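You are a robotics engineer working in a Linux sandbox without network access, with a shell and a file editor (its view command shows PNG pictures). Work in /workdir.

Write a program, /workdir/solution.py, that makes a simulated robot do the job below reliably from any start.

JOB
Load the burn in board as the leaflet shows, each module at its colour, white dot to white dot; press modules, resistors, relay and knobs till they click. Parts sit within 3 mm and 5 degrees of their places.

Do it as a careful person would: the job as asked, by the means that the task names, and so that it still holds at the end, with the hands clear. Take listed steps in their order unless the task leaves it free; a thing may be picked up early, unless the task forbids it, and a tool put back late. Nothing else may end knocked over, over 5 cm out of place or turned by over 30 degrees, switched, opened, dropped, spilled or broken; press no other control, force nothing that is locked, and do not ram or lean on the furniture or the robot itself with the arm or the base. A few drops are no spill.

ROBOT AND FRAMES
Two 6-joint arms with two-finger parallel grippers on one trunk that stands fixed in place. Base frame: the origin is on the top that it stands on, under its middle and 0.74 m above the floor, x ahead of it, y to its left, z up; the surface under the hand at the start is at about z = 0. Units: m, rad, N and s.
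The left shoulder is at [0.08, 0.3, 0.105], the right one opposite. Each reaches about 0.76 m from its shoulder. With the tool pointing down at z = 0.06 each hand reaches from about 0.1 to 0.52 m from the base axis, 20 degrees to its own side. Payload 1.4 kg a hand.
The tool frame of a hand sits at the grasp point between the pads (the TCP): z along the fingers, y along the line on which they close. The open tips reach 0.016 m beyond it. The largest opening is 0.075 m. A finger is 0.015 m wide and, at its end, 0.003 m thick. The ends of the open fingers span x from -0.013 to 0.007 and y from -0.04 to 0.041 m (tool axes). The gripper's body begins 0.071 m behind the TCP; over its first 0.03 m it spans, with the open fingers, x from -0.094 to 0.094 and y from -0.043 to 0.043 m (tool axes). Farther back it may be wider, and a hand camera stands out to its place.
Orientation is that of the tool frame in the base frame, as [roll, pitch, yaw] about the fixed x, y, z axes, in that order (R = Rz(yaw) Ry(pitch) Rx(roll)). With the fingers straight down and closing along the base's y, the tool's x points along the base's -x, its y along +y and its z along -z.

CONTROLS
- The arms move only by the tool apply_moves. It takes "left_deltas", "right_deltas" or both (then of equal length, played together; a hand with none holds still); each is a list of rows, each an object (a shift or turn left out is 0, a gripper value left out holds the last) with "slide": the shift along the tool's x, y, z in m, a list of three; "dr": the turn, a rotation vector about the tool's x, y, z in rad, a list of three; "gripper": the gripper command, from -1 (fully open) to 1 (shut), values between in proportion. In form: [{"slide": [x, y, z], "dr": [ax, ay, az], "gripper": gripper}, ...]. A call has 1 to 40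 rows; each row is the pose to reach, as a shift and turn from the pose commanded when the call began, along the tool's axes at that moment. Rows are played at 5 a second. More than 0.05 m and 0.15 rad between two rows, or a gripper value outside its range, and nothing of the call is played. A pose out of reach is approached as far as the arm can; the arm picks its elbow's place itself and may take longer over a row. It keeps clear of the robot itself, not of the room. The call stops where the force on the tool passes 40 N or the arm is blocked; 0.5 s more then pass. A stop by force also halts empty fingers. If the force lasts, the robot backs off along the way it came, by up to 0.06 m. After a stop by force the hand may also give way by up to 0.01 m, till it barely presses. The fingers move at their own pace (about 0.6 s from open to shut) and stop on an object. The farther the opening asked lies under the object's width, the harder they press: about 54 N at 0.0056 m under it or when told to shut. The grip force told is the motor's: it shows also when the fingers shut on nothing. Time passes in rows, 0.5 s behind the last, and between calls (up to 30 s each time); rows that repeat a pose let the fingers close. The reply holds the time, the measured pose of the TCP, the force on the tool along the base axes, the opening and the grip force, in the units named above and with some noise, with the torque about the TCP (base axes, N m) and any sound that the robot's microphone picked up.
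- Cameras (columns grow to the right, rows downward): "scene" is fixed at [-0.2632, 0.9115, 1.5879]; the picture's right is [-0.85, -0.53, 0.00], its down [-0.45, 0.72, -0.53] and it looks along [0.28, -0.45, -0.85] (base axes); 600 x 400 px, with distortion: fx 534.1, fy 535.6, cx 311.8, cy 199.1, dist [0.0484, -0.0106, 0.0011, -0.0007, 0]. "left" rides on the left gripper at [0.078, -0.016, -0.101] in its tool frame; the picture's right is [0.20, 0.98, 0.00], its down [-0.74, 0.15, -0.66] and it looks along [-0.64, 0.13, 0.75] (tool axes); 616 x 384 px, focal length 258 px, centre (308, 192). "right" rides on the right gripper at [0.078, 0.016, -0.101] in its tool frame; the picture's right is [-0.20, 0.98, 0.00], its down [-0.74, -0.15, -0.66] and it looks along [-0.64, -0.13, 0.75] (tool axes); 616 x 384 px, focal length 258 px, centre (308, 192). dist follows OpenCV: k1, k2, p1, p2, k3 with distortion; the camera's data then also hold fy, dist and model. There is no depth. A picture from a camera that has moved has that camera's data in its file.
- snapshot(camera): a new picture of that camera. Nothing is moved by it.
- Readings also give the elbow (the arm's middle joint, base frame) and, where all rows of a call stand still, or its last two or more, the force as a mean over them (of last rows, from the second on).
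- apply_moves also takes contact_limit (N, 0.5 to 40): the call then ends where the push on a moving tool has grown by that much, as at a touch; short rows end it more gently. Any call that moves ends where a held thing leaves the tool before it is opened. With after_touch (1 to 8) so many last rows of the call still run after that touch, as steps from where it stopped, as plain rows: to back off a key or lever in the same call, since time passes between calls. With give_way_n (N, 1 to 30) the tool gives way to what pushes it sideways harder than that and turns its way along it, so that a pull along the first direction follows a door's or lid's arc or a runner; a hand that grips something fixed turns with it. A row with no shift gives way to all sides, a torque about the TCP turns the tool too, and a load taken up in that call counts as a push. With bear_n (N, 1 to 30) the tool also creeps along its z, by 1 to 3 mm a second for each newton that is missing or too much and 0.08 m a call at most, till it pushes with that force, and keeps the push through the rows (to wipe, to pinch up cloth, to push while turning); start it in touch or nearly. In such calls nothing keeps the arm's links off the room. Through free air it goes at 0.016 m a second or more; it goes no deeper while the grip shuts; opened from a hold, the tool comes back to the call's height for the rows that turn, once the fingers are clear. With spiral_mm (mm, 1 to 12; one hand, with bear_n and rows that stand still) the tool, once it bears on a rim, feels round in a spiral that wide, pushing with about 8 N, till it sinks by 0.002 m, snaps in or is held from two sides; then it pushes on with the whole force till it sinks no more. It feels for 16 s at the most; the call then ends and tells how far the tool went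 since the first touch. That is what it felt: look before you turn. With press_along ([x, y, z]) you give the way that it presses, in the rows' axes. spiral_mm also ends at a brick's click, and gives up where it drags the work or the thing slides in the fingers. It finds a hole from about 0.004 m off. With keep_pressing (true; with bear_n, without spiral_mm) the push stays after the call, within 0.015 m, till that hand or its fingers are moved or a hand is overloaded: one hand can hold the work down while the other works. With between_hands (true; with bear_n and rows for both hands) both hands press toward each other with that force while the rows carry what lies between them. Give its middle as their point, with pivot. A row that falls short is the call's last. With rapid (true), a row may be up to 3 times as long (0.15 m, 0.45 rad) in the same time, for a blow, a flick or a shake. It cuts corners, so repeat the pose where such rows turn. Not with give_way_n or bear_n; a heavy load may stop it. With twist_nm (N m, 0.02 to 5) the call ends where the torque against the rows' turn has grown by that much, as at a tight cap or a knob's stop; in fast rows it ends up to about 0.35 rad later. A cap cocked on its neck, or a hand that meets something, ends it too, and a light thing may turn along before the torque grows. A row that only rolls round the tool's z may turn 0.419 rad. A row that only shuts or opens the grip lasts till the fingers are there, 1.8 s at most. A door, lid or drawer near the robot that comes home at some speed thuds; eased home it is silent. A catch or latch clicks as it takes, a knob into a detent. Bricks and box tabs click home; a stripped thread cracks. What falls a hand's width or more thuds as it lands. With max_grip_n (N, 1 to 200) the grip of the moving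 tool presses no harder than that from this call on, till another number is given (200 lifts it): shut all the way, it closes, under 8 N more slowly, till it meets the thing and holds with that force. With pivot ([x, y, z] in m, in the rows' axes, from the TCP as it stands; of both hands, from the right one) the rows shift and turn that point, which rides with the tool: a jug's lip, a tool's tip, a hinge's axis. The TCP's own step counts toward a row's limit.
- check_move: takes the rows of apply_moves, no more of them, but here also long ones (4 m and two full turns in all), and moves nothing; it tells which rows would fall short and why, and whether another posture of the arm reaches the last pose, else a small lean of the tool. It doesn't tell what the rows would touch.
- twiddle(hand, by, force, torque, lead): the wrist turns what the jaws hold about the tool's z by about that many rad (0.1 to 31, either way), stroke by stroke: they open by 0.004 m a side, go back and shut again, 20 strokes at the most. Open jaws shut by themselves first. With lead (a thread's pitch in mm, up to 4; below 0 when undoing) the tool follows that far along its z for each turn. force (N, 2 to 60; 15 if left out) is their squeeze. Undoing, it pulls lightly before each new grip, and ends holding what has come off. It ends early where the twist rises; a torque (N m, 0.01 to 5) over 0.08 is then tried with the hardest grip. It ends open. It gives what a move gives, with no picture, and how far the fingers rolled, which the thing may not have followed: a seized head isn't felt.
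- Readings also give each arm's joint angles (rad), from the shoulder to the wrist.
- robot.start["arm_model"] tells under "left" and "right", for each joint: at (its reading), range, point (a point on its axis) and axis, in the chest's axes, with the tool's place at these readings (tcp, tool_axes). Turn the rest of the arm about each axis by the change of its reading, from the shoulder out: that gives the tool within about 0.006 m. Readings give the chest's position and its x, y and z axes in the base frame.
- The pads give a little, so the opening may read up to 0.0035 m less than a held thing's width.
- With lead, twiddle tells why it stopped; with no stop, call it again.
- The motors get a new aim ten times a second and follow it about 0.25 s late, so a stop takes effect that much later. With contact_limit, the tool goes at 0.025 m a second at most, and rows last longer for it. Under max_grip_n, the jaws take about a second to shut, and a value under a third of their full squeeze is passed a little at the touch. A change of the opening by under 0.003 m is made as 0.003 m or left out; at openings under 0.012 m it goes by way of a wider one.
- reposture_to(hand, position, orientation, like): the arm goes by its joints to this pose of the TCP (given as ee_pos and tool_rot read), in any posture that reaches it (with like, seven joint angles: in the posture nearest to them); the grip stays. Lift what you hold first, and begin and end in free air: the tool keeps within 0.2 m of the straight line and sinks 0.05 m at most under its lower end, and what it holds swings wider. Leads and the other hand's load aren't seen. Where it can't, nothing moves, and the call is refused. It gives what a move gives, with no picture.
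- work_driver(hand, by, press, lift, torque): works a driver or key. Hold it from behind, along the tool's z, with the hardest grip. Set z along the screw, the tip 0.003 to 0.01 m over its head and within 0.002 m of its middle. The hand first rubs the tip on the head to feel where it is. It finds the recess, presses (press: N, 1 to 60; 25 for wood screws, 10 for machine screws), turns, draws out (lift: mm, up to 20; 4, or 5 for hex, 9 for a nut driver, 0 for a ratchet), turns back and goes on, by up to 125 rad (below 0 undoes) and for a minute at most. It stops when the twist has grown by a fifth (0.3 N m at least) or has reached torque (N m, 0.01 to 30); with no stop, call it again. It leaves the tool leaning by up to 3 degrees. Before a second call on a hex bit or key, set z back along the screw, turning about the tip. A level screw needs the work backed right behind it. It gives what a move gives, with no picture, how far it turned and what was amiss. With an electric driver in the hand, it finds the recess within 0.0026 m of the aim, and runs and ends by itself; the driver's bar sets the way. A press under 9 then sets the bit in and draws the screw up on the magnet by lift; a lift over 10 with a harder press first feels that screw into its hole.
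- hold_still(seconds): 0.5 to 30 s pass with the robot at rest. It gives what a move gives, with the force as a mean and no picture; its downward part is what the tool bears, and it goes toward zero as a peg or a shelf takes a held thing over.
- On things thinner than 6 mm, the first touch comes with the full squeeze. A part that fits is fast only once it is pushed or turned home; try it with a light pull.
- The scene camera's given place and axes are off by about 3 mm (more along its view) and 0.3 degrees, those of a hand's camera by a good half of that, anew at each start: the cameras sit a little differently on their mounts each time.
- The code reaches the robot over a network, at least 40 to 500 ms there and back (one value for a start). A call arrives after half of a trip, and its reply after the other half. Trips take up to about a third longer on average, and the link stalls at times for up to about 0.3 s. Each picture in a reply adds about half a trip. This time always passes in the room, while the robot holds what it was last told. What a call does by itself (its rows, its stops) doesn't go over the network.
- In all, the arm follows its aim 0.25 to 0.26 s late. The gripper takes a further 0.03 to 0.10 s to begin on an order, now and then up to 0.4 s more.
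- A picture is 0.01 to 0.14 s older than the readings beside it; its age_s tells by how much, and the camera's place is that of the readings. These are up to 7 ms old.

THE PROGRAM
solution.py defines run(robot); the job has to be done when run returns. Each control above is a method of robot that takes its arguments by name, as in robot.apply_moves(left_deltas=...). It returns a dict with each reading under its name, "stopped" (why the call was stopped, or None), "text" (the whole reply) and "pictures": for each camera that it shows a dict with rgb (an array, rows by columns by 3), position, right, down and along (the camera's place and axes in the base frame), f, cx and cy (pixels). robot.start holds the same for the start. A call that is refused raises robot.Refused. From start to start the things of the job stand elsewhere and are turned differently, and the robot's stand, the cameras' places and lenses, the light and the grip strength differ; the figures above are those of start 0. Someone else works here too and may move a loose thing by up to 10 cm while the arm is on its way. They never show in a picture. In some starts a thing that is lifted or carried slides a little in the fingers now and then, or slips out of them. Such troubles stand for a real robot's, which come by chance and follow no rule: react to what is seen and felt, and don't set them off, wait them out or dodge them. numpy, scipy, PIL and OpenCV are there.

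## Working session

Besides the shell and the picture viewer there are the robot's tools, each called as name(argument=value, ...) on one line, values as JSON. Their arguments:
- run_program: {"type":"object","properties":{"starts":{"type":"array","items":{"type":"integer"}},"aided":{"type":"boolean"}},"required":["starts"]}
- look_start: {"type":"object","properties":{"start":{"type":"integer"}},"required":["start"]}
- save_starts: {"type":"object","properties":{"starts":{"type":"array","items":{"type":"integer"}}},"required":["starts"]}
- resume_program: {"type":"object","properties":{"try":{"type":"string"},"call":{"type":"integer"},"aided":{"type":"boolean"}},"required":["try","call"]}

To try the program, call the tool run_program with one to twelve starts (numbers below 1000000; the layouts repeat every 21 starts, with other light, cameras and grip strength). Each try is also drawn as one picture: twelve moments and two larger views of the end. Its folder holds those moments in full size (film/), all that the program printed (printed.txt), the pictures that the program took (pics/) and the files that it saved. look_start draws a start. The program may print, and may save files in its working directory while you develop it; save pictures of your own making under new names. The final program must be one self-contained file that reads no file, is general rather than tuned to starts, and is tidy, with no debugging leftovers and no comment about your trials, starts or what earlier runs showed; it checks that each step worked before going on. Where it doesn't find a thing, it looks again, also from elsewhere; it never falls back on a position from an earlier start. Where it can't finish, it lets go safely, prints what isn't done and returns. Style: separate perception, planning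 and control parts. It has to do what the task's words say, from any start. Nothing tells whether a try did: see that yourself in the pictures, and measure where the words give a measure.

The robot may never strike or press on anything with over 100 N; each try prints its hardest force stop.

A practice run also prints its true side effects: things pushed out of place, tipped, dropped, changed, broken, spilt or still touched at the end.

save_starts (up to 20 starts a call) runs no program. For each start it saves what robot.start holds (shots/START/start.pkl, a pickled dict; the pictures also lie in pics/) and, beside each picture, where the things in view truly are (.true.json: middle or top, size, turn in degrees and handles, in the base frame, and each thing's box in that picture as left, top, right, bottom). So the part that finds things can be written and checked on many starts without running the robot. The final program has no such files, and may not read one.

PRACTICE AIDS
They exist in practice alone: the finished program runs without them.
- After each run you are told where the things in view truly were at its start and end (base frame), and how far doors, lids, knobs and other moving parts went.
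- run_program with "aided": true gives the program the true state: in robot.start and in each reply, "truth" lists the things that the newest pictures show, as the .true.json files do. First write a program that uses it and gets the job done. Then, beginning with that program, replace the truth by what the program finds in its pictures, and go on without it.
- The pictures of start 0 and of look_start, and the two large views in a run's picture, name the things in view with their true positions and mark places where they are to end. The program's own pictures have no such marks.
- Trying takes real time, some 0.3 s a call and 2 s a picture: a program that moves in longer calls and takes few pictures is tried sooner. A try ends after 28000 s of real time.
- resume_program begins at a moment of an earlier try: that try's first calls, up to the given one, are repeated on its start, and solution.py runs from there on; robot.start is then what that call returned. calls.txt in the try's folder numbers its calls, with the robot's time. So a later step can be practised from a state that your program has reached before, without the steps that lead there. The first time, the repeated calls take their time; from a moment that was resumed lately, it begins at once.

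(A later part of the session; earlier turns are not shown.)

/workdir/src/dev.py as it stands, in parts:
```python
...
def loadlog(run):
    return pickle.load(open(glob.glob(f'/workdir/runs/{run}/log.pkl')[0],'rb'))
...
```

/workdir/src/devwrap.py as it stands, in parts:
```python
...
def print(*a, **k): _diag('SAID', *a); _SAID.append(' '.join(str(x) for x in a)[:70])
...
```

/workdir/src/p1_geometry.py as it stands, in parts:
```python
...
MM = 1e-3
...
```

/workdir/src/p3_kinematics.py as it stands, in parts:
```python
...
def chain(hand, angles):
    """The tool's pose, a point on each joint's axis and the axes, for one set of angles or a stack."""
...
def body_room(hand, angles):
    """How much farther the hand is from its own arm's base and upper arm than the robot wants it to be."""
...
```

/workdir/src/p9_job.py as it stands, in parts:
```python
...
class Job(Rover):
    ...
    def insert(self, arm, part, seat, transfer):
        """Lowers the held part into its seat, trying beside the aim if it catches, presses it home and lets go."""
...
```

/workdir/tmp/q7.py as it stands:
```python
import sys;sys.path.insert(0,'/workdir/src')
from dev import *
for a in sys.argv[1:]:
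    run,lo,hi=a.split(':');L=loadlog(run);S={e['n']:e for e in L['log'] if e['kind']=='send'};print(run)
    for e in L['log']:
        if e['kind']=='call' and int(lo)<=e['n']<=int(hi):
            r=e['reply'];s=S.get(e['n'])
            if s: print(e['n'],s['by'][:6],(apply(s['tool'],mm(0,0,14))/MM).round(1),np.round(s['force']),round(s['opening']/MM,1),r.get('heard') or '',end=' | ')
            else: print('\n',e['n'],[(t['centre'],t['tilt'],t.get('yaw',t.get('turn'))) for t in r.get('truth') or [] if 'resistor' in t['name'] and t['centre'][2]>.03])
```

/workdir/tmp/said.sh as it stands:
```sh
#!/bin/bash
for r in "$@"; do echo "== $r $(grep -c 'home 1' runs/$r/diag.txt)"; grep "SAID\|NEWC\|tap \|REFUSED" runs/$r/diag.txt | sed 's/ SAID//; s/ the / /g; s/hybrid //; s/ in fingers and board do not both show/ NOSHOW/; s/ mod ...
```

run_program(starts=[42,15,43,48,49,50], aided=true)

```text
start 42: the program ran to its end; ended at 1507 s after 796 calls; force stops 0; side effects: none; picture: runs/018_start42/film.png
truly, at the start (base frame, m): heat sink middle [0.271, -0.348, 0.011], turned -157.0 degrees; heat sink middle [0.442, -0.337, 0.011], turned -89.0 degrees; red hybrid module middle [0.348, 0.325, 0.015], turned -90.0 degrees; blue hybrid module middle [0.184, 0.153, 0.009], turned 128.0 degrees; blue hybrid module middle [0.411, 0.325, 0.015], turned 90.0 degrees; red hybrid module middle [0.411, 0.267, 0.015], turned -90.0 degrees; blue hybrid module middle [0.49, 0.243, 0.015], turned 8.0 degrees; red hybrid module middle [0.474, 0.325, 0.015], turned 90.0 degrees; blue hybrid module middle [0.208, 0.387, 0.009], turned -56.0 degrees; red hybrid module middle [0.3, 0.299, 0.015], turned 176.0 degrees; load resistor middle [0.561,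 0.415, 0.006], turned -4.0 degrees; load resistor middle [0.361, 0.424, 0.009], turned 107.0 degrees; load resistor middle [0.212, 0.458, 0.006], turned 32.0 degrees; load resistor middle [0.382, 0.228, 0.01], turned -159.0 degrees; push knob middle [0.338, -0.122, 0.009], turned 104.0 degrees; push knob middle [0.414, -0.134, 0.009], turned -15.0 degrees
truly, at the end (base frame, m): heat sink middle [0.294, 0.07, 0.052], turned -90.0 degrees; heat sink middle [0.362, 0.071, 0.052], turned 90.0 degrees; red hybrid module middle [0.362, 0.094, 0.033], turned -90.0 degrees; blue hybrid module middle [0.294, 0.046, 0.033], turned -89.0 degrees; blue hybrid module middle [0.294, 0.094, 0.033], turned -90.0 degrees; red hybrid module middle [0.294, -0.002, 0.033], turned -90.0 degrees; blue hybrid module middle [0.362, 0.046, 0.033], turned -90.0 degrees; red hybrid module middle [0.362, -0.002, 0.033], turned -90.0 degrees; blue hybrid module middle [0.362, 0.142, 0.033], turned -90.0 degrees; red hybrid module middle [0.294, 0.142, 0.033], turned -90.0 degrees; load resistor middle [0.418, 0.046, 0.038], turned 90.0 degrees; load resistor middle [0.418, 0.094, 0.038], turned 90.0 degrees; load resistor middle [0.418, 0.142, 0.038], turned -90.0 degrees; load resistor middle [0.418, -0.002, 0.038], turned 90.0 degrees; push knob middle [0.294, -0.038, 0.056], turned 150.0 degrees; push knob middle [0.294, 0.178, 0.056], turned -177.0 degrees
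calls 796 pics 117 sim 1507 cpu 152 {'moves': 30, 'tries': 23, 'taps': 0, 'searches': 1} said 4 ['resistor 4: the part has slipped from the left hand', 'red module 4: the red module is not where it was', 'heat sink 1: no clear way for the right arm'] ['heat sink 1: no clear way for the right arm']

start 15: the program ran to its end; ended at 1350 s after 772 calls; force stops 0; side effects: none; picture: runs/018_start15/film.png
truly, at the start (base frame, m): heat sink middle [0.483, -0.126, 0.011], turned 95.0 degrees; heat sink middle [0.293, -0.221, 0.011], turned 10.0 degrees; red hybrid module middle [0.304, 0.301, 0.015], turned 44.0 degrees; blue hybrid module middle [0.271, 0.161, 0.015], turned -92.0 degrees; blue hybrid module middle [0.354, 0.374, 0.009], turned 20.0 degrees; red hybrid module middle [0.401, 0.188, 0.015], turned -1.0 degrees; blue hybrid module middle [0.46, 0.153, 0.015], turned -92.0 degrees; red hybrid module middle [0.543, 0.299, 0.009], turned -159.0 degrees; blue hybrid module middle [0.273, 0.219, 0.015], turned -92.0 degrees; red hybrid module middle [0.334, 0.158, 0.015], turned -92.0 degrees; load resistor middle [0.48, 0.039, 0.006], turned 5.0 degrees; load resistor middle [0.206, 0.024, 0.006], turned -109.0 degrees; load resistor middle [0.271, 0.389, 0.006], turned -164.0 degrees; load resistor middle [0.498, 0.22, 0.01], turned 21.0 degrees; push knob middle [0.214, -0.045, 0.009], turned 142.0 degrees; push knob middle [0.448, -0.352, 0.009], turned 76.0 degrees
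truly, at the end (base frame, m): heat sink middle [0.362, -0.029, 0.052], turned -90.0 degrees; heat sink middle [0.293, -0.029, 0.052], turned 90.0 degrees; red hybrid module middle [0.294, 0.042, 0.033], turned -90.0 degrees; blue hybrid module middle [0.362, -0.054, 0.032], turned -90.0 degrees; blue hybrid module middle [0.362, 0.042, 0.033], turned -90.0 degrees; red hybrid module middle [0.362, -0.102, 0.033], turned -90.0 degrees; blue hybrid module middle [0.294, -0.054, 0.033], turned -90.0 degrees; red hybrid module middle [0.362, -0.006, 0.033], turned -90.0 degrees; blue hybrid module middle [0.294, -0.006, 0.033], turned -90.0 degrees; red hybrid module middle [0.294, -0.102, 0.033], turned -90.0 degrees; load resistor middle [0.418, -0.054, 0.038], turned -90.0 degrees; load resistor middle [0.418, -0.102, 0.038], turned -90.0 degrees; load resistor middle [0.418, 0.042, 0.038], turned 90.0 degrees; load resistor middle [0.418, -0.006, 0.038], turned -89.0 degrees; push knob middle [0.362, 0.078, 0.056], turned -137.0 degrees; push knob middle [0.362, -0.138, 0.056], turned 109.0 degrees
calls 772 pics 116 sim 1350 cpu 169 {'moves': 29, 'tries': 19, 'taps': 1, 'searches': 2} said 5 ['resistor 2: the part has slipped from the left hand', 'relay 1: the right arm fell short: row 16 (row 16: the arm would meet ', 'relay 1: the part has slipped from the left hand'] ['relay 1: the right arm fell short: row 1 (row 1: the arm would meet th']

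start 43: the program ran to its end; ended at 1522 s after 832 calls; force stops 0; side effects: none; picture: runs/018_start43/film.png
truly, at the start (base frame, m): heat sink middle [0.357, -0.451, 0.011], turned -170.0 degrees; heat sink middle [0.373, -0.277, 0.011], turned -6.0 degrees; red hybrid module middle [0.34, 0.264, 0.015], turned -50.0 degrees; blue hybrid module middle [0.217, 0.175, 0.009], turned -144.0 degrees; blue hybrid module middle [0.423, 0.32, 0.015], turned 118.0 degrees; red hybrid module middle [0.447, 0.204, 0.015], turned -69.0 degrees; blue hybrid module middle [0.494, 0.119, 0.009], turned -147.0 degrees; red hybrid module middle [0.482, 0.255, 0.015], turned 90.0 degrees; blue hybrid module middle [0.282, 0.271, 0.015], turned 17.0 degrees; red hybrid module middle [0.356, 0.198, 0.015], turned -90.0 degrees; load resistor middle [0.18, 0.029, 0.006], turned -60.0 degrees; load resistor middle [0.549, 0.263, 0.006], turned 58.0 degrees; load resistor middle [0.22, 0.103, 0.006], turned 97.0 degrees; load resistor middle [0.482, 0.384, 0.006], turned -146.0 degrees; push knob middle [0.609, -0.289, 0.009], turned 159.0 degrees; push knob middle [0.493, -0.082, 0.009], turned -173.0 degrees
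truly, at the end (base frame, m): heat sink middle [0.294, -0.03, 0.052], turned -90.0 degrees; heat sink middle [0.362, -0.03, 0.052], turned 90.0 degrees; red hybrid module middle [0.294, 0.042, 0.033], turned -90.0 degrees; blue hybrid module middle [0.362, -0.054, 0.033], turned -90.0 degrees; blue hybrid module middle [0.362, 0.042, 0.033], turned -90.0 degrees; red hybrid module middle [0.362, -0.102, 0.033], turned -90.0 degrees; blue hybrid module middle [0.294, -0.054, 0.033], turned -90.0 degrees; red hybrid module middle [0.362, -0.006, 0.033], turned -90.0 degrees; blue hybrid module middle [0.294, -0.006, 0.033], turned -90.0 degrees; red hybrid module middle [0.294, -0.102, 0.033], turned -90.0 degrees; load resistor middle [0.418, -0.102, 0.038], turned -90.0 degrees; load resistor middle [0.418, -0.006, 0.038], turned 90.0 degrees; load resistor middle [0.418, -0.054, 0.038], turned 89.0 degrees; load resistor middle [0.418, 0.042, 0.038], turned -90.0 degrees; push knob middle [0.362, -0.138, 0.056], turned -29.0 degrees; push knob middle [0.362, 0.078, 0.056], turned 73.0 degrees
calls 832 pics 121 sim 1522 cpu 119 {'moves': 31, 'tries': 25, 'taps': 2, 'searches': 0} said 2 ['resistor 1: no clear way for the left arm', 'blue module 3: the part has slipped from the left hand'] []

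start 48: the program ran to its end; ended at 1387 s after 800 calls; force stops 0; side effects: none; picture: runs/018_start48/film.png
truly, at the start (base frame, m): heat sink middle [0.114, -0.166, 0.011], turned -11.0 degrees; heat sink middle [0.564, -0.435, 0.011], turned -11.0 degrees; red hybrid module middle [0.262, 0.211, 0.015], turned -141.0 degrees; blue hybrid module middle [0.245, 0.129, 0.012], turned 86.0 degrees; blue hybrid module middle [0.414, 0.263, 0.015], turned 50.0 degrees; red hybrid module middle [0.411, 0.167, 0.015], turned -90.0 degrees; blue hybrid module middle [0.474, 0.167, 0.015], turned -90.0 degrees; red hybrid module middle [0.401, 0.351, 0.009], turned -102.0 degrees; blue hybrid module middle [0.134, 0.055, 0.009], turned -10.0 degrees; red hybrid module middle [0.348, 0.167, 0.015], turned -90.0 degrees; load resistor middle [0.204, 0.064, 0.006], turned 79.0 degrees; load resistor middle [0.555, 0.307, 0.006], turned 65.0 degrees; load resistor middle [0.476, 0.074, 0.006], turned -156.0 degrees; load resistor middle [0.535, 0.369, 0.006], turned -12.0 degrees; push knob middle [0.325, -0.227, 0.009], turned -33.0 degrees; push knob middle [0.485, -0.198, 0.009], turned 9.0 degrees
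truly, at the end (base frame, m): heat sink middle [0.362, -0.029, 0.052], turned -90.0 degrees; heat sink middle [0.294, -0.03, 0.052], turned 90.0 degrees; red hybrid module middle [0.362, -0.006, 0.033], turned -90.0 degrees; blue hybrid module middle [0.362, -0.054, 0.033], turned -90.0 degrees; blue hybrid module middle [0.362, 0.042, 0.033], turned -90.0 degrees; red hybrid module middle [0.294, -0.102, 0.033], turned -90.0 degrees; blue hybrid module middle [0.294, -0.006, 0.033], turned -90.0 degrees; red hybrid module middle [0.294, 0.042, 0.033], turned -90.0 degrees; blue hybrid module middle [0.294, -0.054, 0.033], turned -90.0 degrees; red hybrid module middle [0.362, -0.102, 0.033], turned -90.0 degrees; load resistor middle [0.418, -0.102, 0.038], turned -90.0 degrees; load resistor middle [0.418, -0.006, 0.038], turned 90.0 degrees; load resistor middle [0.418, -0.054, 0.038], turned 90.0 degrees; load resistor middle [0.418, 0.042, 0.038], turned 89.0 degrees; push knob middle [0.294, -0.138, 0.056], turned 118.0 degrees; push knob middle [0.362, -0.138, 0.056], turned -23.0 degrees
calls 800 pics 117 sim 1387 cpu 105 {'moves': 33, 'tries': 21, 'taps': 1, 'searches': 0} said 6 ['resistor 1: the part has slipped from the left hand', 'resistor 3: the left arm fell short: row 1 (row 1: the arm would meet ', 'heat sink 1: the right arm fell short: row 5 (row 5: the arm would mee'] ['heat sink 1: the right arm fell short: row 1 (row 1: the arm would mee']

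start 49: the program ran to its end; ended at 1400 s after 713 calls; force stops 1, the hardest at 45 N; side effects: none; picture: runs/018_start49/film.png
truly, at the start (base frame, m): heat sink middle [0.297, -0.299, 0.011], turned 0.0 degrees; heat sink middle [0.403, -0.365, 0.011], turned -175.0 degrees; red hybrid module middle [0.248, 0.175, 0.015], turned -90.0 degrees; blue hybrid module middle [0.183, 0.086, 0.014], turned -126.0 degrees; blue hybrid module middle [0.297, 0.133, 0.015], turned -173.0 degrees; red hybrid module middle [0.261, 0.074, 0.009], turned -91.0 degrees; blue hybrid module middle [0.387, -0.017, 0.009], turned -45.0 degrees; red hybrid module middle [0.401, 0.186, 0.015], turned 82.0 degrees; blue hybrid module middle [0.185, 0.175, 0.015], turned -90.0 degrees; red hybrid module middle [0.248, 0.117, 0.015], turned -90.0 degrees; load resistor middle [0.337, 0.33, 0.006], turned -7.0 degrees; load resistor middle [0.394, 0.049, 0.006], turned -140.0 degrees; load resistor middle [0.136, 0.145, 0.009], turned 115.0 degrees; load resistor middle [0.082, 0.044, 0.006], turned -74.0 degrees; push knob middle [0.38, -0.464, 0.009], turned 12.0 degrees; push knob middle [0.397, -0.229, 0.009], turned 56.0 degrees
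truly, at the end (base frame, m): heat sink middle [0.263, -0.081, 0.052], turned 90.0 degrees; heat sink middle [0.194, -0.079, 0.052], turned -90.0 degrees; red hybrid module middle [0.262, -0.056, 0.033], turned -90.0 degrees; blue hybrid module middle [0.262, -0.104, 0.033], turned -90.0 degrees; blue hybrid module middle [0.194, -0.056, 0.033], turned -90.0 degrees; red hybrid module middle [0.194, -0.152, 0.033], turned -90.0 degrees; blue hybrid module middle [0.194, -0.104, 0.033], turned -90.0 degrees; red hybrid module middle [0.194, -0.008, 0.033], turned -89.0 degrees; blue hybrid module middle [0.262, -0.008, 0.033], turned -90.0 degrees; red hybrid module middle [0.262, -0.152, 0.033], turned -90.0 degrees; load resistor middle [0.318, -0.008, 0.038], turned 90.0 degrees; load resistor middle [0.318, -0.104, 0.038], turned -90.0 degrees; load resistor middle [0.318, -0.056, 0.038], turned 91.0 degrees; load resistor middle [0.318, -0.152, 0.038], turned -90.0 degrees; push knob middle [0.194, -0.188, 0.056], turned 52.0 degrees; push knob middle [0.194, 0.028, 0.056], turned 52.0 degrees
calls 713 pics 101 sim 1400 cpu 107 {'moves': 27, 'tries': 23, 'taps': 0, 'searches': 0} said 2 ['resistor 3: the resistor has slid too far in the fingers', 'relay 1: the right arm fell short: stopped in row 2 (right hand): the '] []

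start 50: the program ran to its end; ended at 1420 s after 759 calls; force stops 0; side effects: none; picture: runs/018_start50/film.png
truly, at the start (base frame, m): heat sink middle [0.378, -0.22, 0.011], turned 0.0 degrees; heat sink middle [0.222, -0.383, 0.011], turned 84.0 degrees; red hybrid module middle [0.352, 0.272, 0.015], turned -32.0 degrees; blue hybrid module middle [0.288, 0.142, 0.015], turned -91.0 degrees; blue hybrid module middle [0.411, 0.225, 0.015], turned 90.0 degrees; red hybrid module middle [0.411, 0.167, 0.015], turned -90.0 degrees; blue hybrid module middle [0.5, 0.179, 0.015], turned 104.0 degrees; red hybrid module middle [0.516, 0.237, 0.012], turned -100.0 degrees; blue hybrid module middle [0.242, 0.217, 0.012], turned 36.0 degrees; red hybrid module middle [0.348, 0.167, 0.015], turned -90.0 degrees; load resistor middle [0.402, 0.397, 0.006], turned 179.0 degrees; load resistor middle [0.638, 0.196, 0.006], turned -42.0 degrees; load resistor middle [0.557, 0.324, 0.006], turned 7.0 degrees; push knob middle [0.612, -0.353, 0.009], turned -43.0 degrees; push knob middle [0.34, -0.26, 0.009], turned -8.0 degrees; push knob middle [0.467, -0.024, 0.009], turned -151.0 degrees
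truly, at the end (base frame, m): heat sink middle [0.361, -0.031, 0.052], turned 90.0 degrees; heat sink middle [0.294, -0.031, 0.052], turned -90.0 degrees; red hybrid module middle [0.294, 0.042, 0.033], turned -90.0 degrees; blue hybrid module middle [0.294, -0.054, 0.033], turned -90.0 degrees; blue hybrid module middle [0.362, 0.042, 0.033], turned -90.0 degrees; red hybrid module middle [0.294, -0.102, 0.033], turned -90.0 degrees; blue hybrid module middle [0.362, -0.054, 0.033], turned -90.0 degrees; red hybrid module middle [0.362, -0.006, 0.033], turned -90.0 degrees; blue hybrid module middle [0.294, -0.006, 0.033], turned -90.0 degrees; red hybrid module middle [0.362, -0.102, 0.033], turned -90.0 degrees; load resistor middle [0.418, 0.042, 0.038], turned 91.0 degrees; load resistor middle [0.418, -0.054, 0.038], turned -90.0 degrees; load resistor middle [0.418, -0.102, 0.038], turned 90.0 degrees; load resistor middle [0.418, -0.006, 0.038], turned 91.0 degrees; push knob middle [0.362, -0.138, 0.056], turned 174.0 degrees; push knob middle [0.294, 0.078, 0.056], turned 137.0 degrees
calls 759 pics 115 sim 1420 cpu 114 {'moves': 31, 'tries': 21, 'taps': 0, 'searches': 0} said 3 ['resistor 3: the right arm fell short: row 29 (row 29: the arm would me', 'red module 1: the red module has slid too far in the fingers', 'blue module 2: the blue module has slid too far in the fingers'] []
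```

```bash
cd /workdir; tmp/said.sh $(ls runs | grep ^018)
```

```text
== 018_start15 19
120 R 2: part has slipped from left hand|248 relay 1: right arm fell short: row 16 (row 16: arm would meet robot's b|260 relay 1: part has slipped from left hand|271 relay 1: right arm fell short: row 9 (row 9: arm would meet robot's bod|276 relay 1: right arm fell short: row 1 (row 1: arm would meet robot's bod|751   tap True
== 018_start42 19
66   NEWCOMER redM [0.286 0.318 0.015] 2.10 l0.84+0.9|217 R 4: part has slipped from left hand|534 redM 4: redM GONE|574 heat sink 1: no clear way for right arm|575 heat sink 1: no clear way for right arm
== 018_start43 18
62 R 1: no clear way for left arm|185   tap True|300   tap True|595 blueM 3: part has slipped from left hand
== 018_start48 18
88 R 1: part has slipped from left hand|157 R 3: left arm fell short: row 1 (row 1: arm would meet robot's body; sh|418   tap True|577 heat sink 1: right arm fell short: row 5 (row 5: arm would meet robot's|582 heat sink 1: right arm fell short: row 2 (row 2: arm would meet robot's|588 heat sink 1: right arm fell short: row 2 (row 2: arm would meet robot's|593 heat sink 1: right arm fell short: row 1 (row 1: arm would meet robot's
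== 018_start49 19
153 R 3: R has slid too far in fingers|253 relay 1: right arm  2 (right hand): force on tool passed its limit at 4
== 018_start50 19
182 R 3: right arm fell short: row 29 (row 29: arm would meet robot's body;|353 redM 1: redM has slid too far in fingers|406 blueM 2: blueM has slid too far in fingers
```

View /workdir/runs/018_start48/film.png

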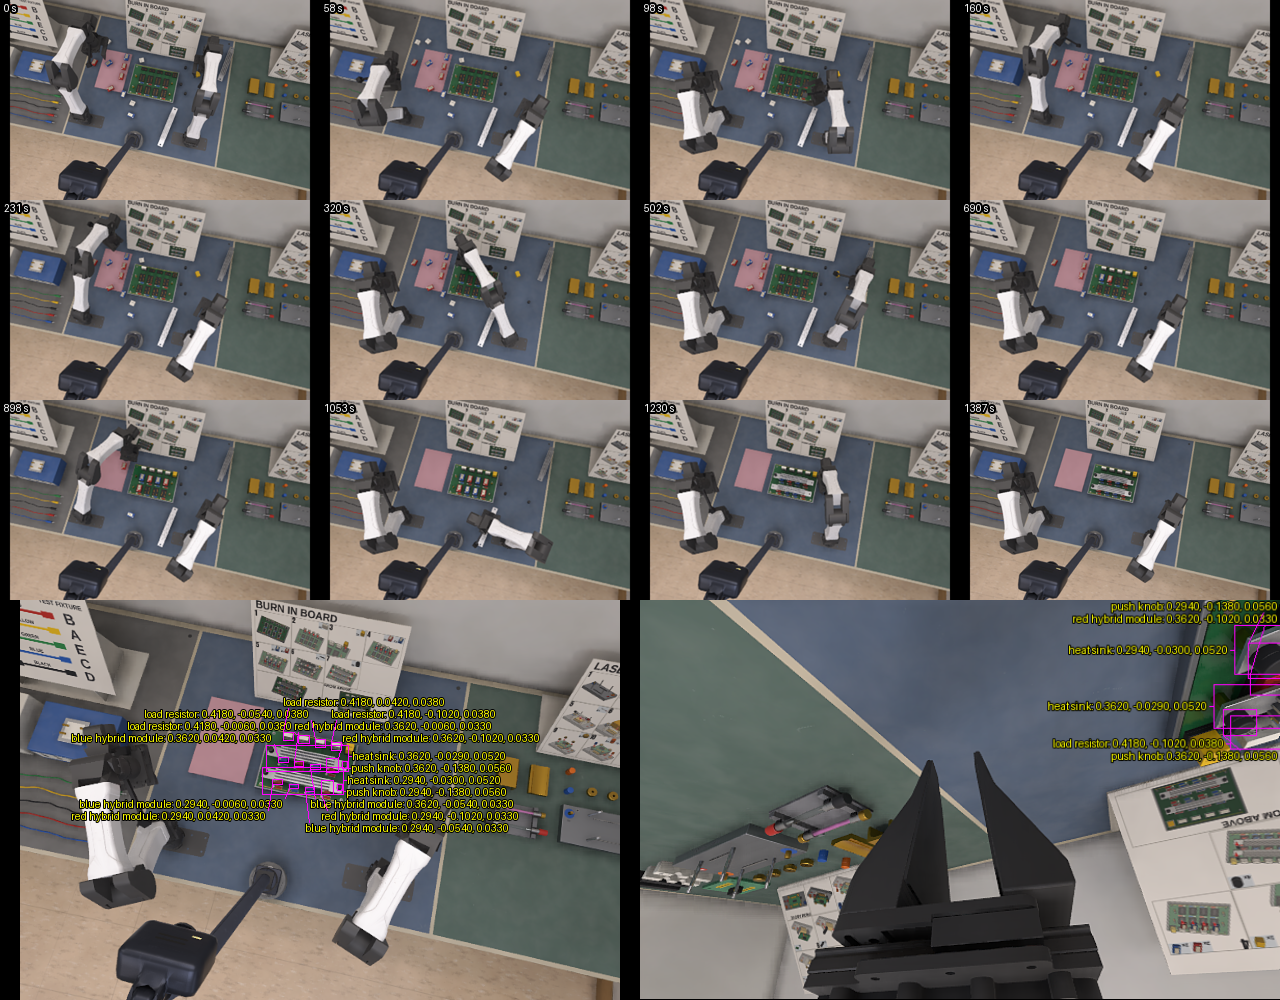

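```bash
cd /workdir && awk '$1>=225 && $1<=275' runs/018_start49/diag.txt | cut -c1-330; echo; awk '$1>=235 && $1<=300' runs/018_start15/diag.txt | cut -c1-330; echo;  awk '$1>=570 && $1<=620' runs/018_start48/diag.txt | cut -c1-300; echo; awk '$1>=570 && $1<=600' runs/018_start42/diag.txt | cut -c1-300
```

```text
225  pick resistor right at 0.387 -0.090 0.014 tilt 0>0 w28 cost 1.5 final 1 l0.69+0.9
238   lined up held moved 0.7mm 1.7deg, board off 1.6mm h0.85+0.8 B0.81/441 h0.88+0.9 B0.79/429
243   pressed 2 steps
245 resistor 4: clicked 1 home 1
253    call apply_moves {'stopped': 'stopped in row 2 (right hand): the force on the tool passed its limit at 45 N (the readings are from after the stop); the commanded pose is now the measured one'}
253  pick relay right at 0.189 -0.459 0.011 tilt 40>40 w22 cost 3.1 final 0 l0.80+1.0
253 SAID relay 1: the right arm fell short: stopped in row 2 (right hand): the force on the tool passed its limit at 45 N (the readings are from after the stop); the commanded pose is now the measured one
263  pick relay right at 0.189 -0.460 0.011 tilt 45>35 w22 cost 3.2 final 0 l0.71+0.9
268   down at 0.430 -0.415 h0.89+0.9

238   lined up held moved 1.6mm 0.7deg, board off 0.8mm h0.59+0.4 B0.71/768 h0.60+0.4 B0.72/691
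243   pressed 2 steps
245 resistor 4: clicked 1 home 1
248    call apply_moves {'right hand out of reach, approached as far as the arm can': "row 16 (row 16: the arm would meet the robot's body; short by 0.005 m and 0.14 rad)"}
248 SAID relay 1: the right arm fell short: row 16 (row 16: the arm would meet the robot's body; short by 0.005 m and 0.14 rad)
260    call apply_moves {'stopped': 'stopped in row 6 (left hand): the held thing left the tool; the commanded pose is now the measured one'}
260  pick relay left at 0.113 -0.189 0.012 tilt 35>35 w32 cost 5.0 final 0 l0.82+0.9 l0.58+1.0
260 SAID relay 1: the part has slipped from the left hand
268   search relay -> 1 l0.87+0.9 l0.78+0.8
271    call apply_moves {'right hand out of reach, approached as far as the arm can': "row 9 (row 9: the arm would meet the robot's body; short by 0.008 m and 0.14 rad)"}
271 SAID relay 1: the right arm fell short: row 9 (row 9: the arm would meet the robot's body; short by 0.008 m and 0.14 rad)
276    call apply_moves {'right hand out of reach, approached as far as the arm can': "row 1 (row 1: the arm would meet the robot's body; short by 0.011 m and 0.035 rad)"}
276  pick relay right at 0.109 -0.184 0.011 tilt 5>5 w22 cost 5.3 final 0 l0.83+0.9 l0.71+0.9
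276 SAID relay 1: the right arm fell short: row 1 (row 1: the arm would meet the robot's body; short by 0.011 m and 0.035 rad)
286  pick relay right at 0.110 -0.185 0.012 tilt 30>30 w32 cost 5.4 final 0 l0.95+1.0
291   down at 0.290 -0.310 h0.93+0.9
299  pick relay right at 0.287 -0.308 0.010 tilt 45>35 w22 cost 3.2 final 0 l0.58+0.9

570 red module 4: clicked 1 home 1
577    call apply_moves {'right hand out of reach, approached as far as the arm can': "row 5 (row 5: the arm would meet the robot's body; short by 0.005 m and 0.0 rad)"}
577  pick heat sink right at 0.117 -0.167 0.010 tilt 5>5 w30 cost 1.8 final 1 l0.90+0.7
577 SAID heat sink 1: the right arm fell short: row 5 (row 5: the arm would meet the robot's body; short by 0.005 m and 0.0 rad)
582    call apply_moves {'right hand out of reach, approached as far as the arm can': "row 2 (row 2: the arm would meet the robot's body; short by 0.006 m and 0.017 rad)"}
582  pick heat sink right at 0.115 -0.166 0.011 tilt 5>5 w30 cost 2.1 final 1 l0.86+1.0
582 SAID heat sink 1: the right arm fell short: row 2 (row 2: the arm would meet the robot's body; short by 0.006 m and 0.017 rad)
588    call apply_moves {'right hand out of reach, approached as far as the arm can': "row 2 (row 2: the arm would meet the robot's body; short by 0.006 m and 0.0 rad)"}
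588  pick heat sink right at 0.117 -0.167 0.011 tilt 20>20 w30 cost 2.2 final 1 l0.92+0.7
588 SAID heat sink 1: the right arm fell short: row 2 (row 2: the arm would meet the robot's body; short by 0.006 m and 0.0 rad)
593    call apply_moves {'right hand out of reach, approached as far as the arm can': "row 1 (row 1: the arm would meet the robot's body; short by 0.005 m and 0.0 rad)"}
593  pick heat sink right at 0.115 -0.166 0.011 tilt 20>20 w30 cost 2.4 final 1 l0.86+1.0
593 SAID heat sink 1: the right arm fell short: row 1 (row 1: the arm would meet the robot's body; short by 0.005 m and 0.0 rad)
606  pick heat sink left at 0.118 -0.169 0.012 tilt 15>15 w30 cost 2.6 final 1 l0.92+0.8

574  pick heat sink right at 0.426 -0.348 0.010 tilt 15>15 w30 cost 1.9 final 1 l0.85+0.9
574 SAID heat sink 1: no clear way for the right arm
575   down at 0.505 -0.260
575 SAID heat sink 1: no clear way for the right arm
581   down at 0.505 -0.260 h0.79+0.7
593  pick heat sink right at 0.504 -0.261 0.009 tilt 20>20 w30 cost 2.6 final 1 l0.80+0.5
```

```bash
cd /workdir && cat src/p6_paths.py; sed -n 1,170p src/p3_kinematics.py
```

```text
# ======================================================================================
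# Planning: clearance, routes and places to look from
# ======================================================================================

@lru_cache(maxsize=None)
def hand_points(hand, opening_mm):
    """Points on the fingers' ends, and points on the rest of the hand with its camera."""
    tip_a, root_a, base_a, tip_b, root_b, base_b, body = hand_shape(opening_mm).hulls
    camera = apply(CAMERA_MOUNT[hand], mm(*itertools.product((-21, 21), (-21, 21), (-23, 2))))
    ends = np.vstack([surface_points(tip, 4 * MM) for tip in (tip_a, tip_b)])
    rest = [surface_points(solid, 13 * MM) for solid in (root_a, base_a, root_b, base_b, body, camera)]
    return ends, np.vstack(rest)


# Room to keep, in mm: beside and above the fingers' ends, then beside and above the rest of the hand.
GRAZING, TIGHT, ROOMY, FREE = (0, 0.3, 2, 0), (2, 1, 6, 3), (6, 4, 12, 8), (16, 15, 20, 18)
# The room that a route keeps from some distance after its start and before its end; the second will do at a pinch.
ROUTE_ROOMS = (((0.006, TIGHT), (0.018, ROOMY), (0.04, FREE)), ((0.02, TIGHT), (0.06, ROOMY)))
LOWEST_FLIGHT = 38 * MM


@dataclass
class Outfit:
    """What an arm moves about: its hand at an opening and the points, in the tool's frame, of what it holds."""
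    calibration: Calibration
    opening: float = WIDEST
    load: np.ndarray = field(default_factory=lambda: np.zeros((0, 3)))

    def clears(self, terrain, angles, room, tools=None):
        """For a stack of joint angles: whether they are allowed and leave this room."""
        hand = self.calibration.hand
        good = (joint_room(angles) > 0.01) & (body_room(hand, angles) > 0)
        tools = self.calibration.tool(angles) if tools is None else tools
        ends, rest = hand_points(hand, round(self.opening / MM))
        joints = chain(hand, angles)[1]
        wrist = np.stack([joints[:, 3], joints[:, 4], (joints[:, 2] + joints[:, 3] * 2) / 3,
                          (joints[:, 2] * 2 + joints[:, 3]) / 3, (tools @ (-0.044, 0, -0.12, 1))[:, :3]], axis=1)
        good[good] = terrain.clears(wrist[good], 44, 40)
        good[good] = terrain.clears(apply(tools[good], np.vstack([ends, self.load])), *room[:2])
        good[good] = terrain.clears(apply(tools[good], rest), *room[2:])
        return good


def effort(angles):
    """A measure of how long a change of the joint angles takes."""
    return np.linalg.norm(angles * (1.3, 1.3, 1.0, 0.7, 0.7, 0.6), axis=-1)


def joint_line(a, b, step=0.02):
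    return np.linspace(a, b, int(effort(b - a) / step) + 2)


def tool_line(calibration, start, end, step=2 * MM):
    """Joint angles along the straight way between two tool poses."""
    distance, angle = gap(start, end)
    return calibration.angles(between(start, end, np.linspace(0, 1, int(max(distance, angle * 0.15) / step) + 2)))


def raised(calibration, angles):
    """Poses above the given one, some drawn in as well, each tipped no more than the wrist needs."""
    tool = calibration.tool(angles)
    frame = pose(turn(2, angles[0])[:3, :3], tool[:3, 3])
    options = [angles]
    for lift, back in [(0.02, 0), (0.04, 0), (0.07, 0), (0.11, 0), (0.16, 0), (0.05, 0.06), (0.1, 0.12), (0.15, 0.2)]:
        tips = np.array([0, 8, -8, 16, -16, 24, 32, 45]) * DEG
        solved = calibration.angles(frame @ shift(-back, 0, lift) @ turn(1, -tips) @ inverse(frame) @ tool)
        options += list(solved[joint_room(solved) > 0.03][:1])
    return options


def plan_route(terrain, outfit, start, goal):
    """A short clear way between two sets of joint angles, closely spaced, or None."""
    calibration, corners = outfit.calibration, mm((0, -40, 15), (0, 40, 15), (-94, 0, -60), (94, 0, -90))
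    ends = [apply(calibration.tool(a), corners) for a in (start, goal)]
    lowest = np.vstack([mm((0, 0, 15)), outfit.load])

    def is_clear(a, b, rooms):
        line = joint_line(a, b)
        tools = calibration.tool(line)
        away = np.minimum(*(np.linalg.norm(apply(tools, corners) - end, axis=2).max(1) for end in ends))
        zone = np.searchsorted([distance for distance, _ in rooms], away) - 1
        return ((apply(tools[away > 0.06], lowest)[..., 2] > LOWEST_FLIGHT).all()
                and all(outfit.clears(terrain, line[zone == k], room, tools[zone == k]).all() for k, (_, room) in enumerate(rooms)))

    def price(route):
        return effort(np.diff(route, axis=0)).sum() + calibration.dislike(np.linspace(route[1:-2], route[2:-1], 12)).mean() * 10

    if not np.isfinite(goal).all():
        return None
    for rooms in ROUTE_ROOMS:
        firsts = [a for a in raised(calibration, start) if is_clear(start, a, rooms)]
        lasts = [b for b in raised(calibration, goal) if is_clear(b, goal, rooms)]
        routes = [np.array([start, a, b, goal]) for a in firsts for b in lasts]
        routes += [np.array([start, a, np.r_[(a[0] + b[0]) / 2, via, 0, (a[5] + b[5]) / 2], b, goal])
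                   for a in firsts[::2] for b in lasts[::2] for via in ((0.1, 1.2, 1.2), (-0.4, 1.8, 1.2))]
        for route in sorted(routes, key=price):
            if all(is_clear(a, b, rooms) for a, b in zip(route[1:-2], route[2:-1])):
                return np.vstack([joint_line(a, b) for a, b in zip(route, route[1:])])
    return None


class Lookouts:
    """Postures of one arm from which its camera looks down on the bench."""

    def __init__(self, hand, view):
        rng = np.random.default_rng(1)
        angles = rng.uniform((-1.5, -0.7, 0.6, 0.3, -0.8, -1.95), (1.5, 1.2, 2.3, 1.45, 0.8, 1.95), (25000, 6))
        tools = chain(hand, angles)[0]
        cameras = tools @ CAMERA_MOUNT[hand]
        x, y, z = tools[:, :3, 3].T
        good = (z > 0.06) & (z < 0.33) & (x > 0.1) & (y * SIDE[hand] > -0.08) & (y * SIDE[hand] < 0.56)
        good &= (tools[:, 2, 2] < -0.6) & (cameras[:, 2, 2] < -0.45)
        self.angles = angles[good]
        self.view = view
        self.zone = cv2.erode(view.free, np.ones((21, 21)))

    def detail(self, calibration, points, normal=UP):
        """Pixels per mm with which each posture sees each point of a face; 0 where it does not."""
        details = []
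        for cameras in np.array_split(calibration.tool(self.angles) @ CAMERA_MOUNT[calibration.hand], 20):
            local = apply(inverse(cameras), points)
            distance = np.linalg.norm(local, axis=2)
            facing = -np.einsum("vpi,vi->vp", local, normal @ cameras[:, :3, :3]) / distance
            shown = sample(self.zone, self.view.pixels(local)) * (local[..., 2] > 0.05) * (facing > 0.45)
            details.append(np.float32(shown * self.view.focal[0] * MM / distance * np.sqrt(np.maximum(facing, 0))))
        return np.concatenate(details)


# ======================================================================================
# Kinematics
# ======================================================================================

JOINT_LOW = np.array([-2.5, -1.53, 0.035, -1.535, -1.535, -2.059])
JOINT_HIGH = np.array([2.5, 2.059, 3.054, 1.535, 1.535, 2.059])
SHOULDER, UPPER_ARM, FOREARM, WRIST = 0.02, 0.264, (0.245, 0.06), 0.074
LINKS = [((0, 0, 0), 2, 0.0), ((SHOULDER, 0, 0), 1, 0.0), ((0, 0, UPPER_ARM), 1, -np.pi / 2),
         ((FOREARM[0], 0, FOREARM[1]), 1, -np.pi / 2), ((0, 0, -WRIST), 0, 0.0), ((0, 0, 0), 2, 0.0)]
DOWN = np.diag([-1.0, 1, -1, 1])
WRIST_TO_TOOL = shift(-0.044, 0, -0.1663) @ DOWN
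ARM_BASE = {hand: np.array([0.06, 0.3 * SIDE[hand], 0.105]) for hand in HANDS}
CAMERA_MOUNT = {"left": from_vector([0.078, -0.016, -0.1012, -0.599, -0.4875, 1.304]),
                "right": from_vector([0.0777, 0.016, -0.102, -0.514, -0.632, 1.690])}


def chain(hand, angles):
    """The tool's pose, a point on each joint's axis and the axes, for one set of angles or a stack."""
    T, points, axes = pose(None, ARM_BASE[hand]), [], []
    for k, (offset, axis, zero) in enumerate(LINKS):
        T = T @ pose(None, offset) @ turn(axis, angles[..., k] + zero)
        points.append(T[..., :3, 3])
        axes.append(T[..., :3, axis])
    return T @ WRIST_TO_TOOL, np.stack(points, -2), np.stack(axes, -2)


def joint_angles(hand, T):
    """The angles that give a tool pose with the elbow up; NaN where it is too far."""
    wrist = T @ inverse(WRIST_TO_TOOL)
    centre = wrist[..., :3, 3] - ARM_BASE[hand]
    pan = heading(centre)
    M = turn(2, -pan) @ wrist
    pitch = np.arctan2(M[..., 0, 2], M[..., 2, 2])
    out = np.hypot(centre[..., 0], centre[..., 1]) - SHOULDER + WRIST * np.sin(pitch)
    high = centre[..., 2] + WRIST * np.cos(pitch)
    forearm = np.hypot(*FOREARM)
    cosine = (out ** 2 + high ** 2 - UPPER_ARM ** 2 - forearm ** 2) / (2 * UPPER_ARM * forearm)
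    bend = np.arccos(np.where(np.abs(cosine) < 0.99, cosine, np.nan))
    lift = np.arctan2(out, high) - np.arctan2(forearm * np.sin(bend), UPPER_ARM + forearm * cosine)
    elbow = bend + np.arctan2(FOREARM[1], FOREARM[0])
    return np.stack([pan, lift, elbow, pitch - lift - elbow + np.pi, np.arcsin(np.clip(-M[..., 1, 2], -1, 1)),
                     np.arctan2(M[..., 1, 0], M[..., 1, 1])], axis=-1)


def joint_room(angles):
    """How far the angles are from the nearest limit; an outstretched elbow counts as one."""
    room = np.minimum(angles - JOINT_LOW, JOINT_HIGH - angles).min(-1)
    return np.nan_to_num(np.minimum(room, (angles[..., 2] - 0.5) / 4), nan=-1)


def body_room(hand, angles):
    """How much farther the hand is from its own arm's base and upper arm than the robot wants it to be."""
    tool, joints, _ = chain(hand, angles)
    points = apply(tool, np.array([CAMERA_MOUNT[hand][:3, 3], (-0.03, 0, -0.05), (-0.044, 0, -0.13)]))
    rooms = []
    for a, b, wanted in ((joints[..., :1, :] * (1, 1, 0), joints[..., :1, :], mm(96, 120, 105)),
                         (joints[..., 1:2, :], joints[..., 2:3, :], mm(75, 112, 92))):
        share = np.clip(((points - a) * (b - a)).sum(-1) / np.square(b - a).sum(-1), 0, 1)
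        rooms.append((np.linalg.norm(points - a - share[..., None] * (b - a), axis=-1) - wanted).min(-1))
    return np.nan_to_num(np.minimum(*rooms), nan=-1)


def point_jacobian(hand, angles, point):
    """How a point that rides with the tool moves for each joint, one row a joint."""
    _, points, axes = chain(hand, angles)
    return np.cross(axes, point[..., None, :] - points)


def weight_torques(hand, angles):
    """Roughly the torque that the arm's own weight puts on each joint."""
    tool, points, axes = chain(hand, angles)
    upper, fore, wrist = ((points[..., k, :] + points[..., k + 1, :]) / 2 for k in (1, 2, 3))
    gripper = (tool @ (-0.04, 0, -0.09, 1))[..., :3]
    masses = [(1.2, upper, 1), (1.0, fore, 2), (0.45, wrist, 3), (0.4, points[..., 4, :], 4), (0.7, gripper, 5)]
    return sum(-9.81 * mass * np.cross(axes, centre[..., None, :] - points)[..., 2] * (np.arange(6) <= last)
               for mass, centre, last in masses)


def arm_shape(hand, angles, with_hand=True):
    """Rough solids round an arm's links."""
    tool, points, axes = chain(hand, angles)
    shape = Shape()
    for a, b in zip(points[1:3], points[2:4]):
        along = unit(b - a)
        frame = 0.042 * np.array([along, axes[1], np.cross(along, axes[1])])
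        shape.solid([(b if u > 0 else a) + (u, v, w) @ frame for u, v, w in itertools.product((-1, 1), repeat=3)])
    if with_hand:
        shape.solid(apply(tool, mm(*itertools.product((-100, 105), (-65, 65), (-270, 18)))))
    return shape


class Calibration:
    """How an arm truly stands for given readings.

    The rows of terms are: each joint's zero error, its give per N m, its backlash, and small moves of
    the arm's base and of its flange. sense tells which way each joint last turned, from -1 to 1.
    """

    USUAL = np.array([[0] * 6, [0, 1, 2, 10, 10, 0], [-2.5, -1, -1, -1, -2, -1], [0] * 6, [0] * 6]) * 1e-3
    SPREAD = np.array([[30, 30, 30, 50, 50, 50], [1, 1, 2, 6, 6, 1], [1.5] * 6, [1, 1, 1, 2, 2, 2],
                       [0.5, 0.5, 0.5, 3, 3, 3]]) * 1e-3

    def __init__(self, hand):
        self.hand = hand
        self.terms = self.USUAL.copy()
        self.shunned = []

    def dislike(self, angles):
        """For each posture, how many of those in which something went wrong lie near it."""
        return sum((np.abs(angles - shunned).max(-1) < 0.25 for shunned in self.shunned), np.zeros(angles.shape[:-1]))

    def slack(self, weight, sense):
        return self.terms[0] + self.terms[1] * weight + self.terms[2] * sense

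    def ends(self):
        base = pose(None, ARM_BASE[self.hand])
        return base @ from_vector(self.terms[3]) @ inverse(base), from_vector(self.terms[4])

    def tool(self, angles, sense=0.0, weight=None):
        weight = weight_torques(self.hand, angles) if weight is None else weight
        base, flange = self.ends()
        return base @ chain(self.hand, angles + self.slack(weight, sense))[0] @ flange

    def angles(self, T, sense=0.0):
        """The readings at which the tool truly has this pose."""
        base, flange = self.ends()
        true = joint_angles(self.hand, inverse(base) @ T @ inverse(flange))
        return true - self.slack(weight_torques(self.hand, true), sense)


@dataclass
class Sighting:
    """The board's pose in a tool's frame, with the arm's readings at that moment."""
    hand: str
    angles: np.ndarray
    sense: np.ndarray
    board: np.ndarray
    whitening: np.ndarray


def calibrate(calibrations, sightings, board, rounds=3):
    """Fits both arms' terms and the level board's pose to all sightings; returns the board's pose."""
    state = np.concatenate([[*board[:3, 3], heading(board[:3, 0])]] + [calibrations[h].terms.ravel() for h in HANDS])
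    usual = np.concatenate([state[:2], [BOARD_TOP, state[3]]] + [Calibration.USUAL.ravel()] * 2)
    scale = np.concatenate([[1, 1, 0.1 * MM, 10]] + [Calibration.SPREAD.ravel()] * 2)
    groups = []
    for hand in HANDS:
        own = [s for s in sightings if s.hand == hand]
        if own:
            angles, sense, seen, whitening = (np.array([getattr(s, name) for s in own])
                                              for name in ("angles", "sense", "board", "whitening"))
            groups.append((hand, angles, sense, weight_torques(hand, angles), seen, whitening))

    def misses(x):
        for hand, terms in zip(HANDS, x[4:].reshape(2, 5, 6)):
            calibrations[hand].terms = terms
        back = inverse(planar(x[0], x[1], x[3], x[2]))
        return np.concatenate([(whitening @ to_vector(back @ calibrations[hand].tool(a, s, w) @ seen)[..., None])[..., 0]
                               for hand, a, s, w, seen, whitening in groups])

    for k in range(rounds):
        miss = misses(state)
        trust = np.repeat(1 / (1 + np.square(miss).mean(1) / (4.0 * 8 ** (rounds - 1 - k))), 6)
        J = np.array([(misses(state + step) - miss).ravel() for step in np.eye(len(state)) * 1e-6]).T / 1e-6
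        state = state - np.linalg.solve(J.T @ (J * trust[:, None]) + np.diag(scale ** -2),
                                        J.T @ (trust * miss.ravel()) + (state - usual) / scale ** 2)
    misses(state)
    return planar(state[0], state[1], state[3], state[2])
```

```bash
cd /workdir && cat > tmp/q11.py <<'E'
import sys;sys.path.insert(0,'/workdir/src')
from dev import *
bad=[];good=[]
for run in sorted(os.listdir('runs')):
    if run<'013' or not os.path.exists(f'runs/{run}/log.pkl'): continue
    L=loadlog(run);C={e['n']:e for e in L['log'] if e['kind']=='call'}
    for e in L['log']:
        if e['kind']!='send' or e['n'] not in C: continue
        r=C[e['n']]['reply'];short=" ".join(str(v) for n,v in r.items() if 'out of reach' in n)
        if "robot's body" in short:
            row=int(re.findall(r"row (\d+)",short)[0]);k=len(C[e['n']]['args'][e['hand']+'_deltas']);cm=e['commands'][-k:] if len(e['commands'])>40 else e['commands']
            bad.append((run,e['n'],e['hand'],cm[min(row,len(cm))-1],e['angles'],short[-32:]))
        elif not short and not r['stopped']: good+= [(e['hand'],c) for c in e['commands'][-3:-2]]+[(e['hand'],c) for c in e['commands'][:-3]]
pickle.dump((bad,good),open('tmp/body.pkl','wb'))
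for run,n,h,c,a,s in bad:
    T=chain(h,c)[0];print(run,n,h,c.round(2),(T[:3,3]/MM).round(),'room %.0f'%(body_room(h,c)/MM),s)
print(len(good))
E
python tmp/q11.py; PYTHONPATH=tmp python tmp/q7.py 018_start49:247:256
```

```text
013_start0 135 right [ 0.48 -0.51  2.77  0.9   0.72 -1.42] [  91. -123.   57.] room 10  short by 0.004 m and 0.017 rad)
015_start6 377 left [-1.89 -0.06  2.59  0.94  0.7  -1.2 ] [153. 140.  42.] room 42 y; short by 0.004 m and 0.0 rad)
016_start9 164 right [ 1.84 -0.13  2.56  0.96 -0.63  1.33] [ 153. -134.   45.] room 44  short by 0.007 m and 0.017 rad)
018_start15 248 right [ 0.33 -0.17  2.44  1.2   0.39 -0.59] [ 123. -188.   58.] room 12 ; short by 0.005 m and 0.14 rad)
018_start15 271 right [ 1.54 -0.15  2.31  1.23 -0.12  0.8 ] [ 116. -171.   59.] room 32 ; short by 0.008 m and 0.14 rad)
018_start15 276 right [ 1.6  -0.45  2.52  1.09 -0.07  1.01] [ 105. -177.   42.] room 9  short by 0.011 m and 0.035 rad)
018_start48 157 left [-1.83 -0.13  2.57  1.    0.7  -1.25] [161. 142.  56.] room 39 y; short by 0.004 m and 0.0 rad)
018_start48 577 right [ 1.02 -0.4   2.58  0.94 -0.11 -1.23] [ 115. -167.   12.] room 25 y; short by 0.005 m and 0.0 rad)
018_start48 582 right [ 1.42 -0.47  2.53  1.1   0.08  1.49] [ 112. -169.   36.] room 10  short by 0.006 m and 0.017 rad)
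018_start48 588 right [ 1.32 -0.47  2.56  1.04 -0.37 -1.55] [ 113. -164.   25.] room 18 y; short by 0.006 m and 0.0 rad)
018_start48 593 right [ 1.1  -0.41  2.48  1.2   0.32  1.83] [ 113. -171.   39.] room 9 y; short by 0.005 m and 0.0 rad)
018_start50 182 right [ 1.76 -0.2   2.53  0.97 -0.59  1.13] [ 157. -141.   54.] room 44 ; short by 0.007 m and 0.07 rad)
119400Traceback (most recent call last):
  File "/workdir/tmp/q7.py", line 2, in <module>
    from dev import *
  File "/workdir/src/dev.py", line 1, in <module>
    import sys,pickle,cv2,numpy as np,time,glob
ModuleNotFoundError: No module named 'cv2'
```

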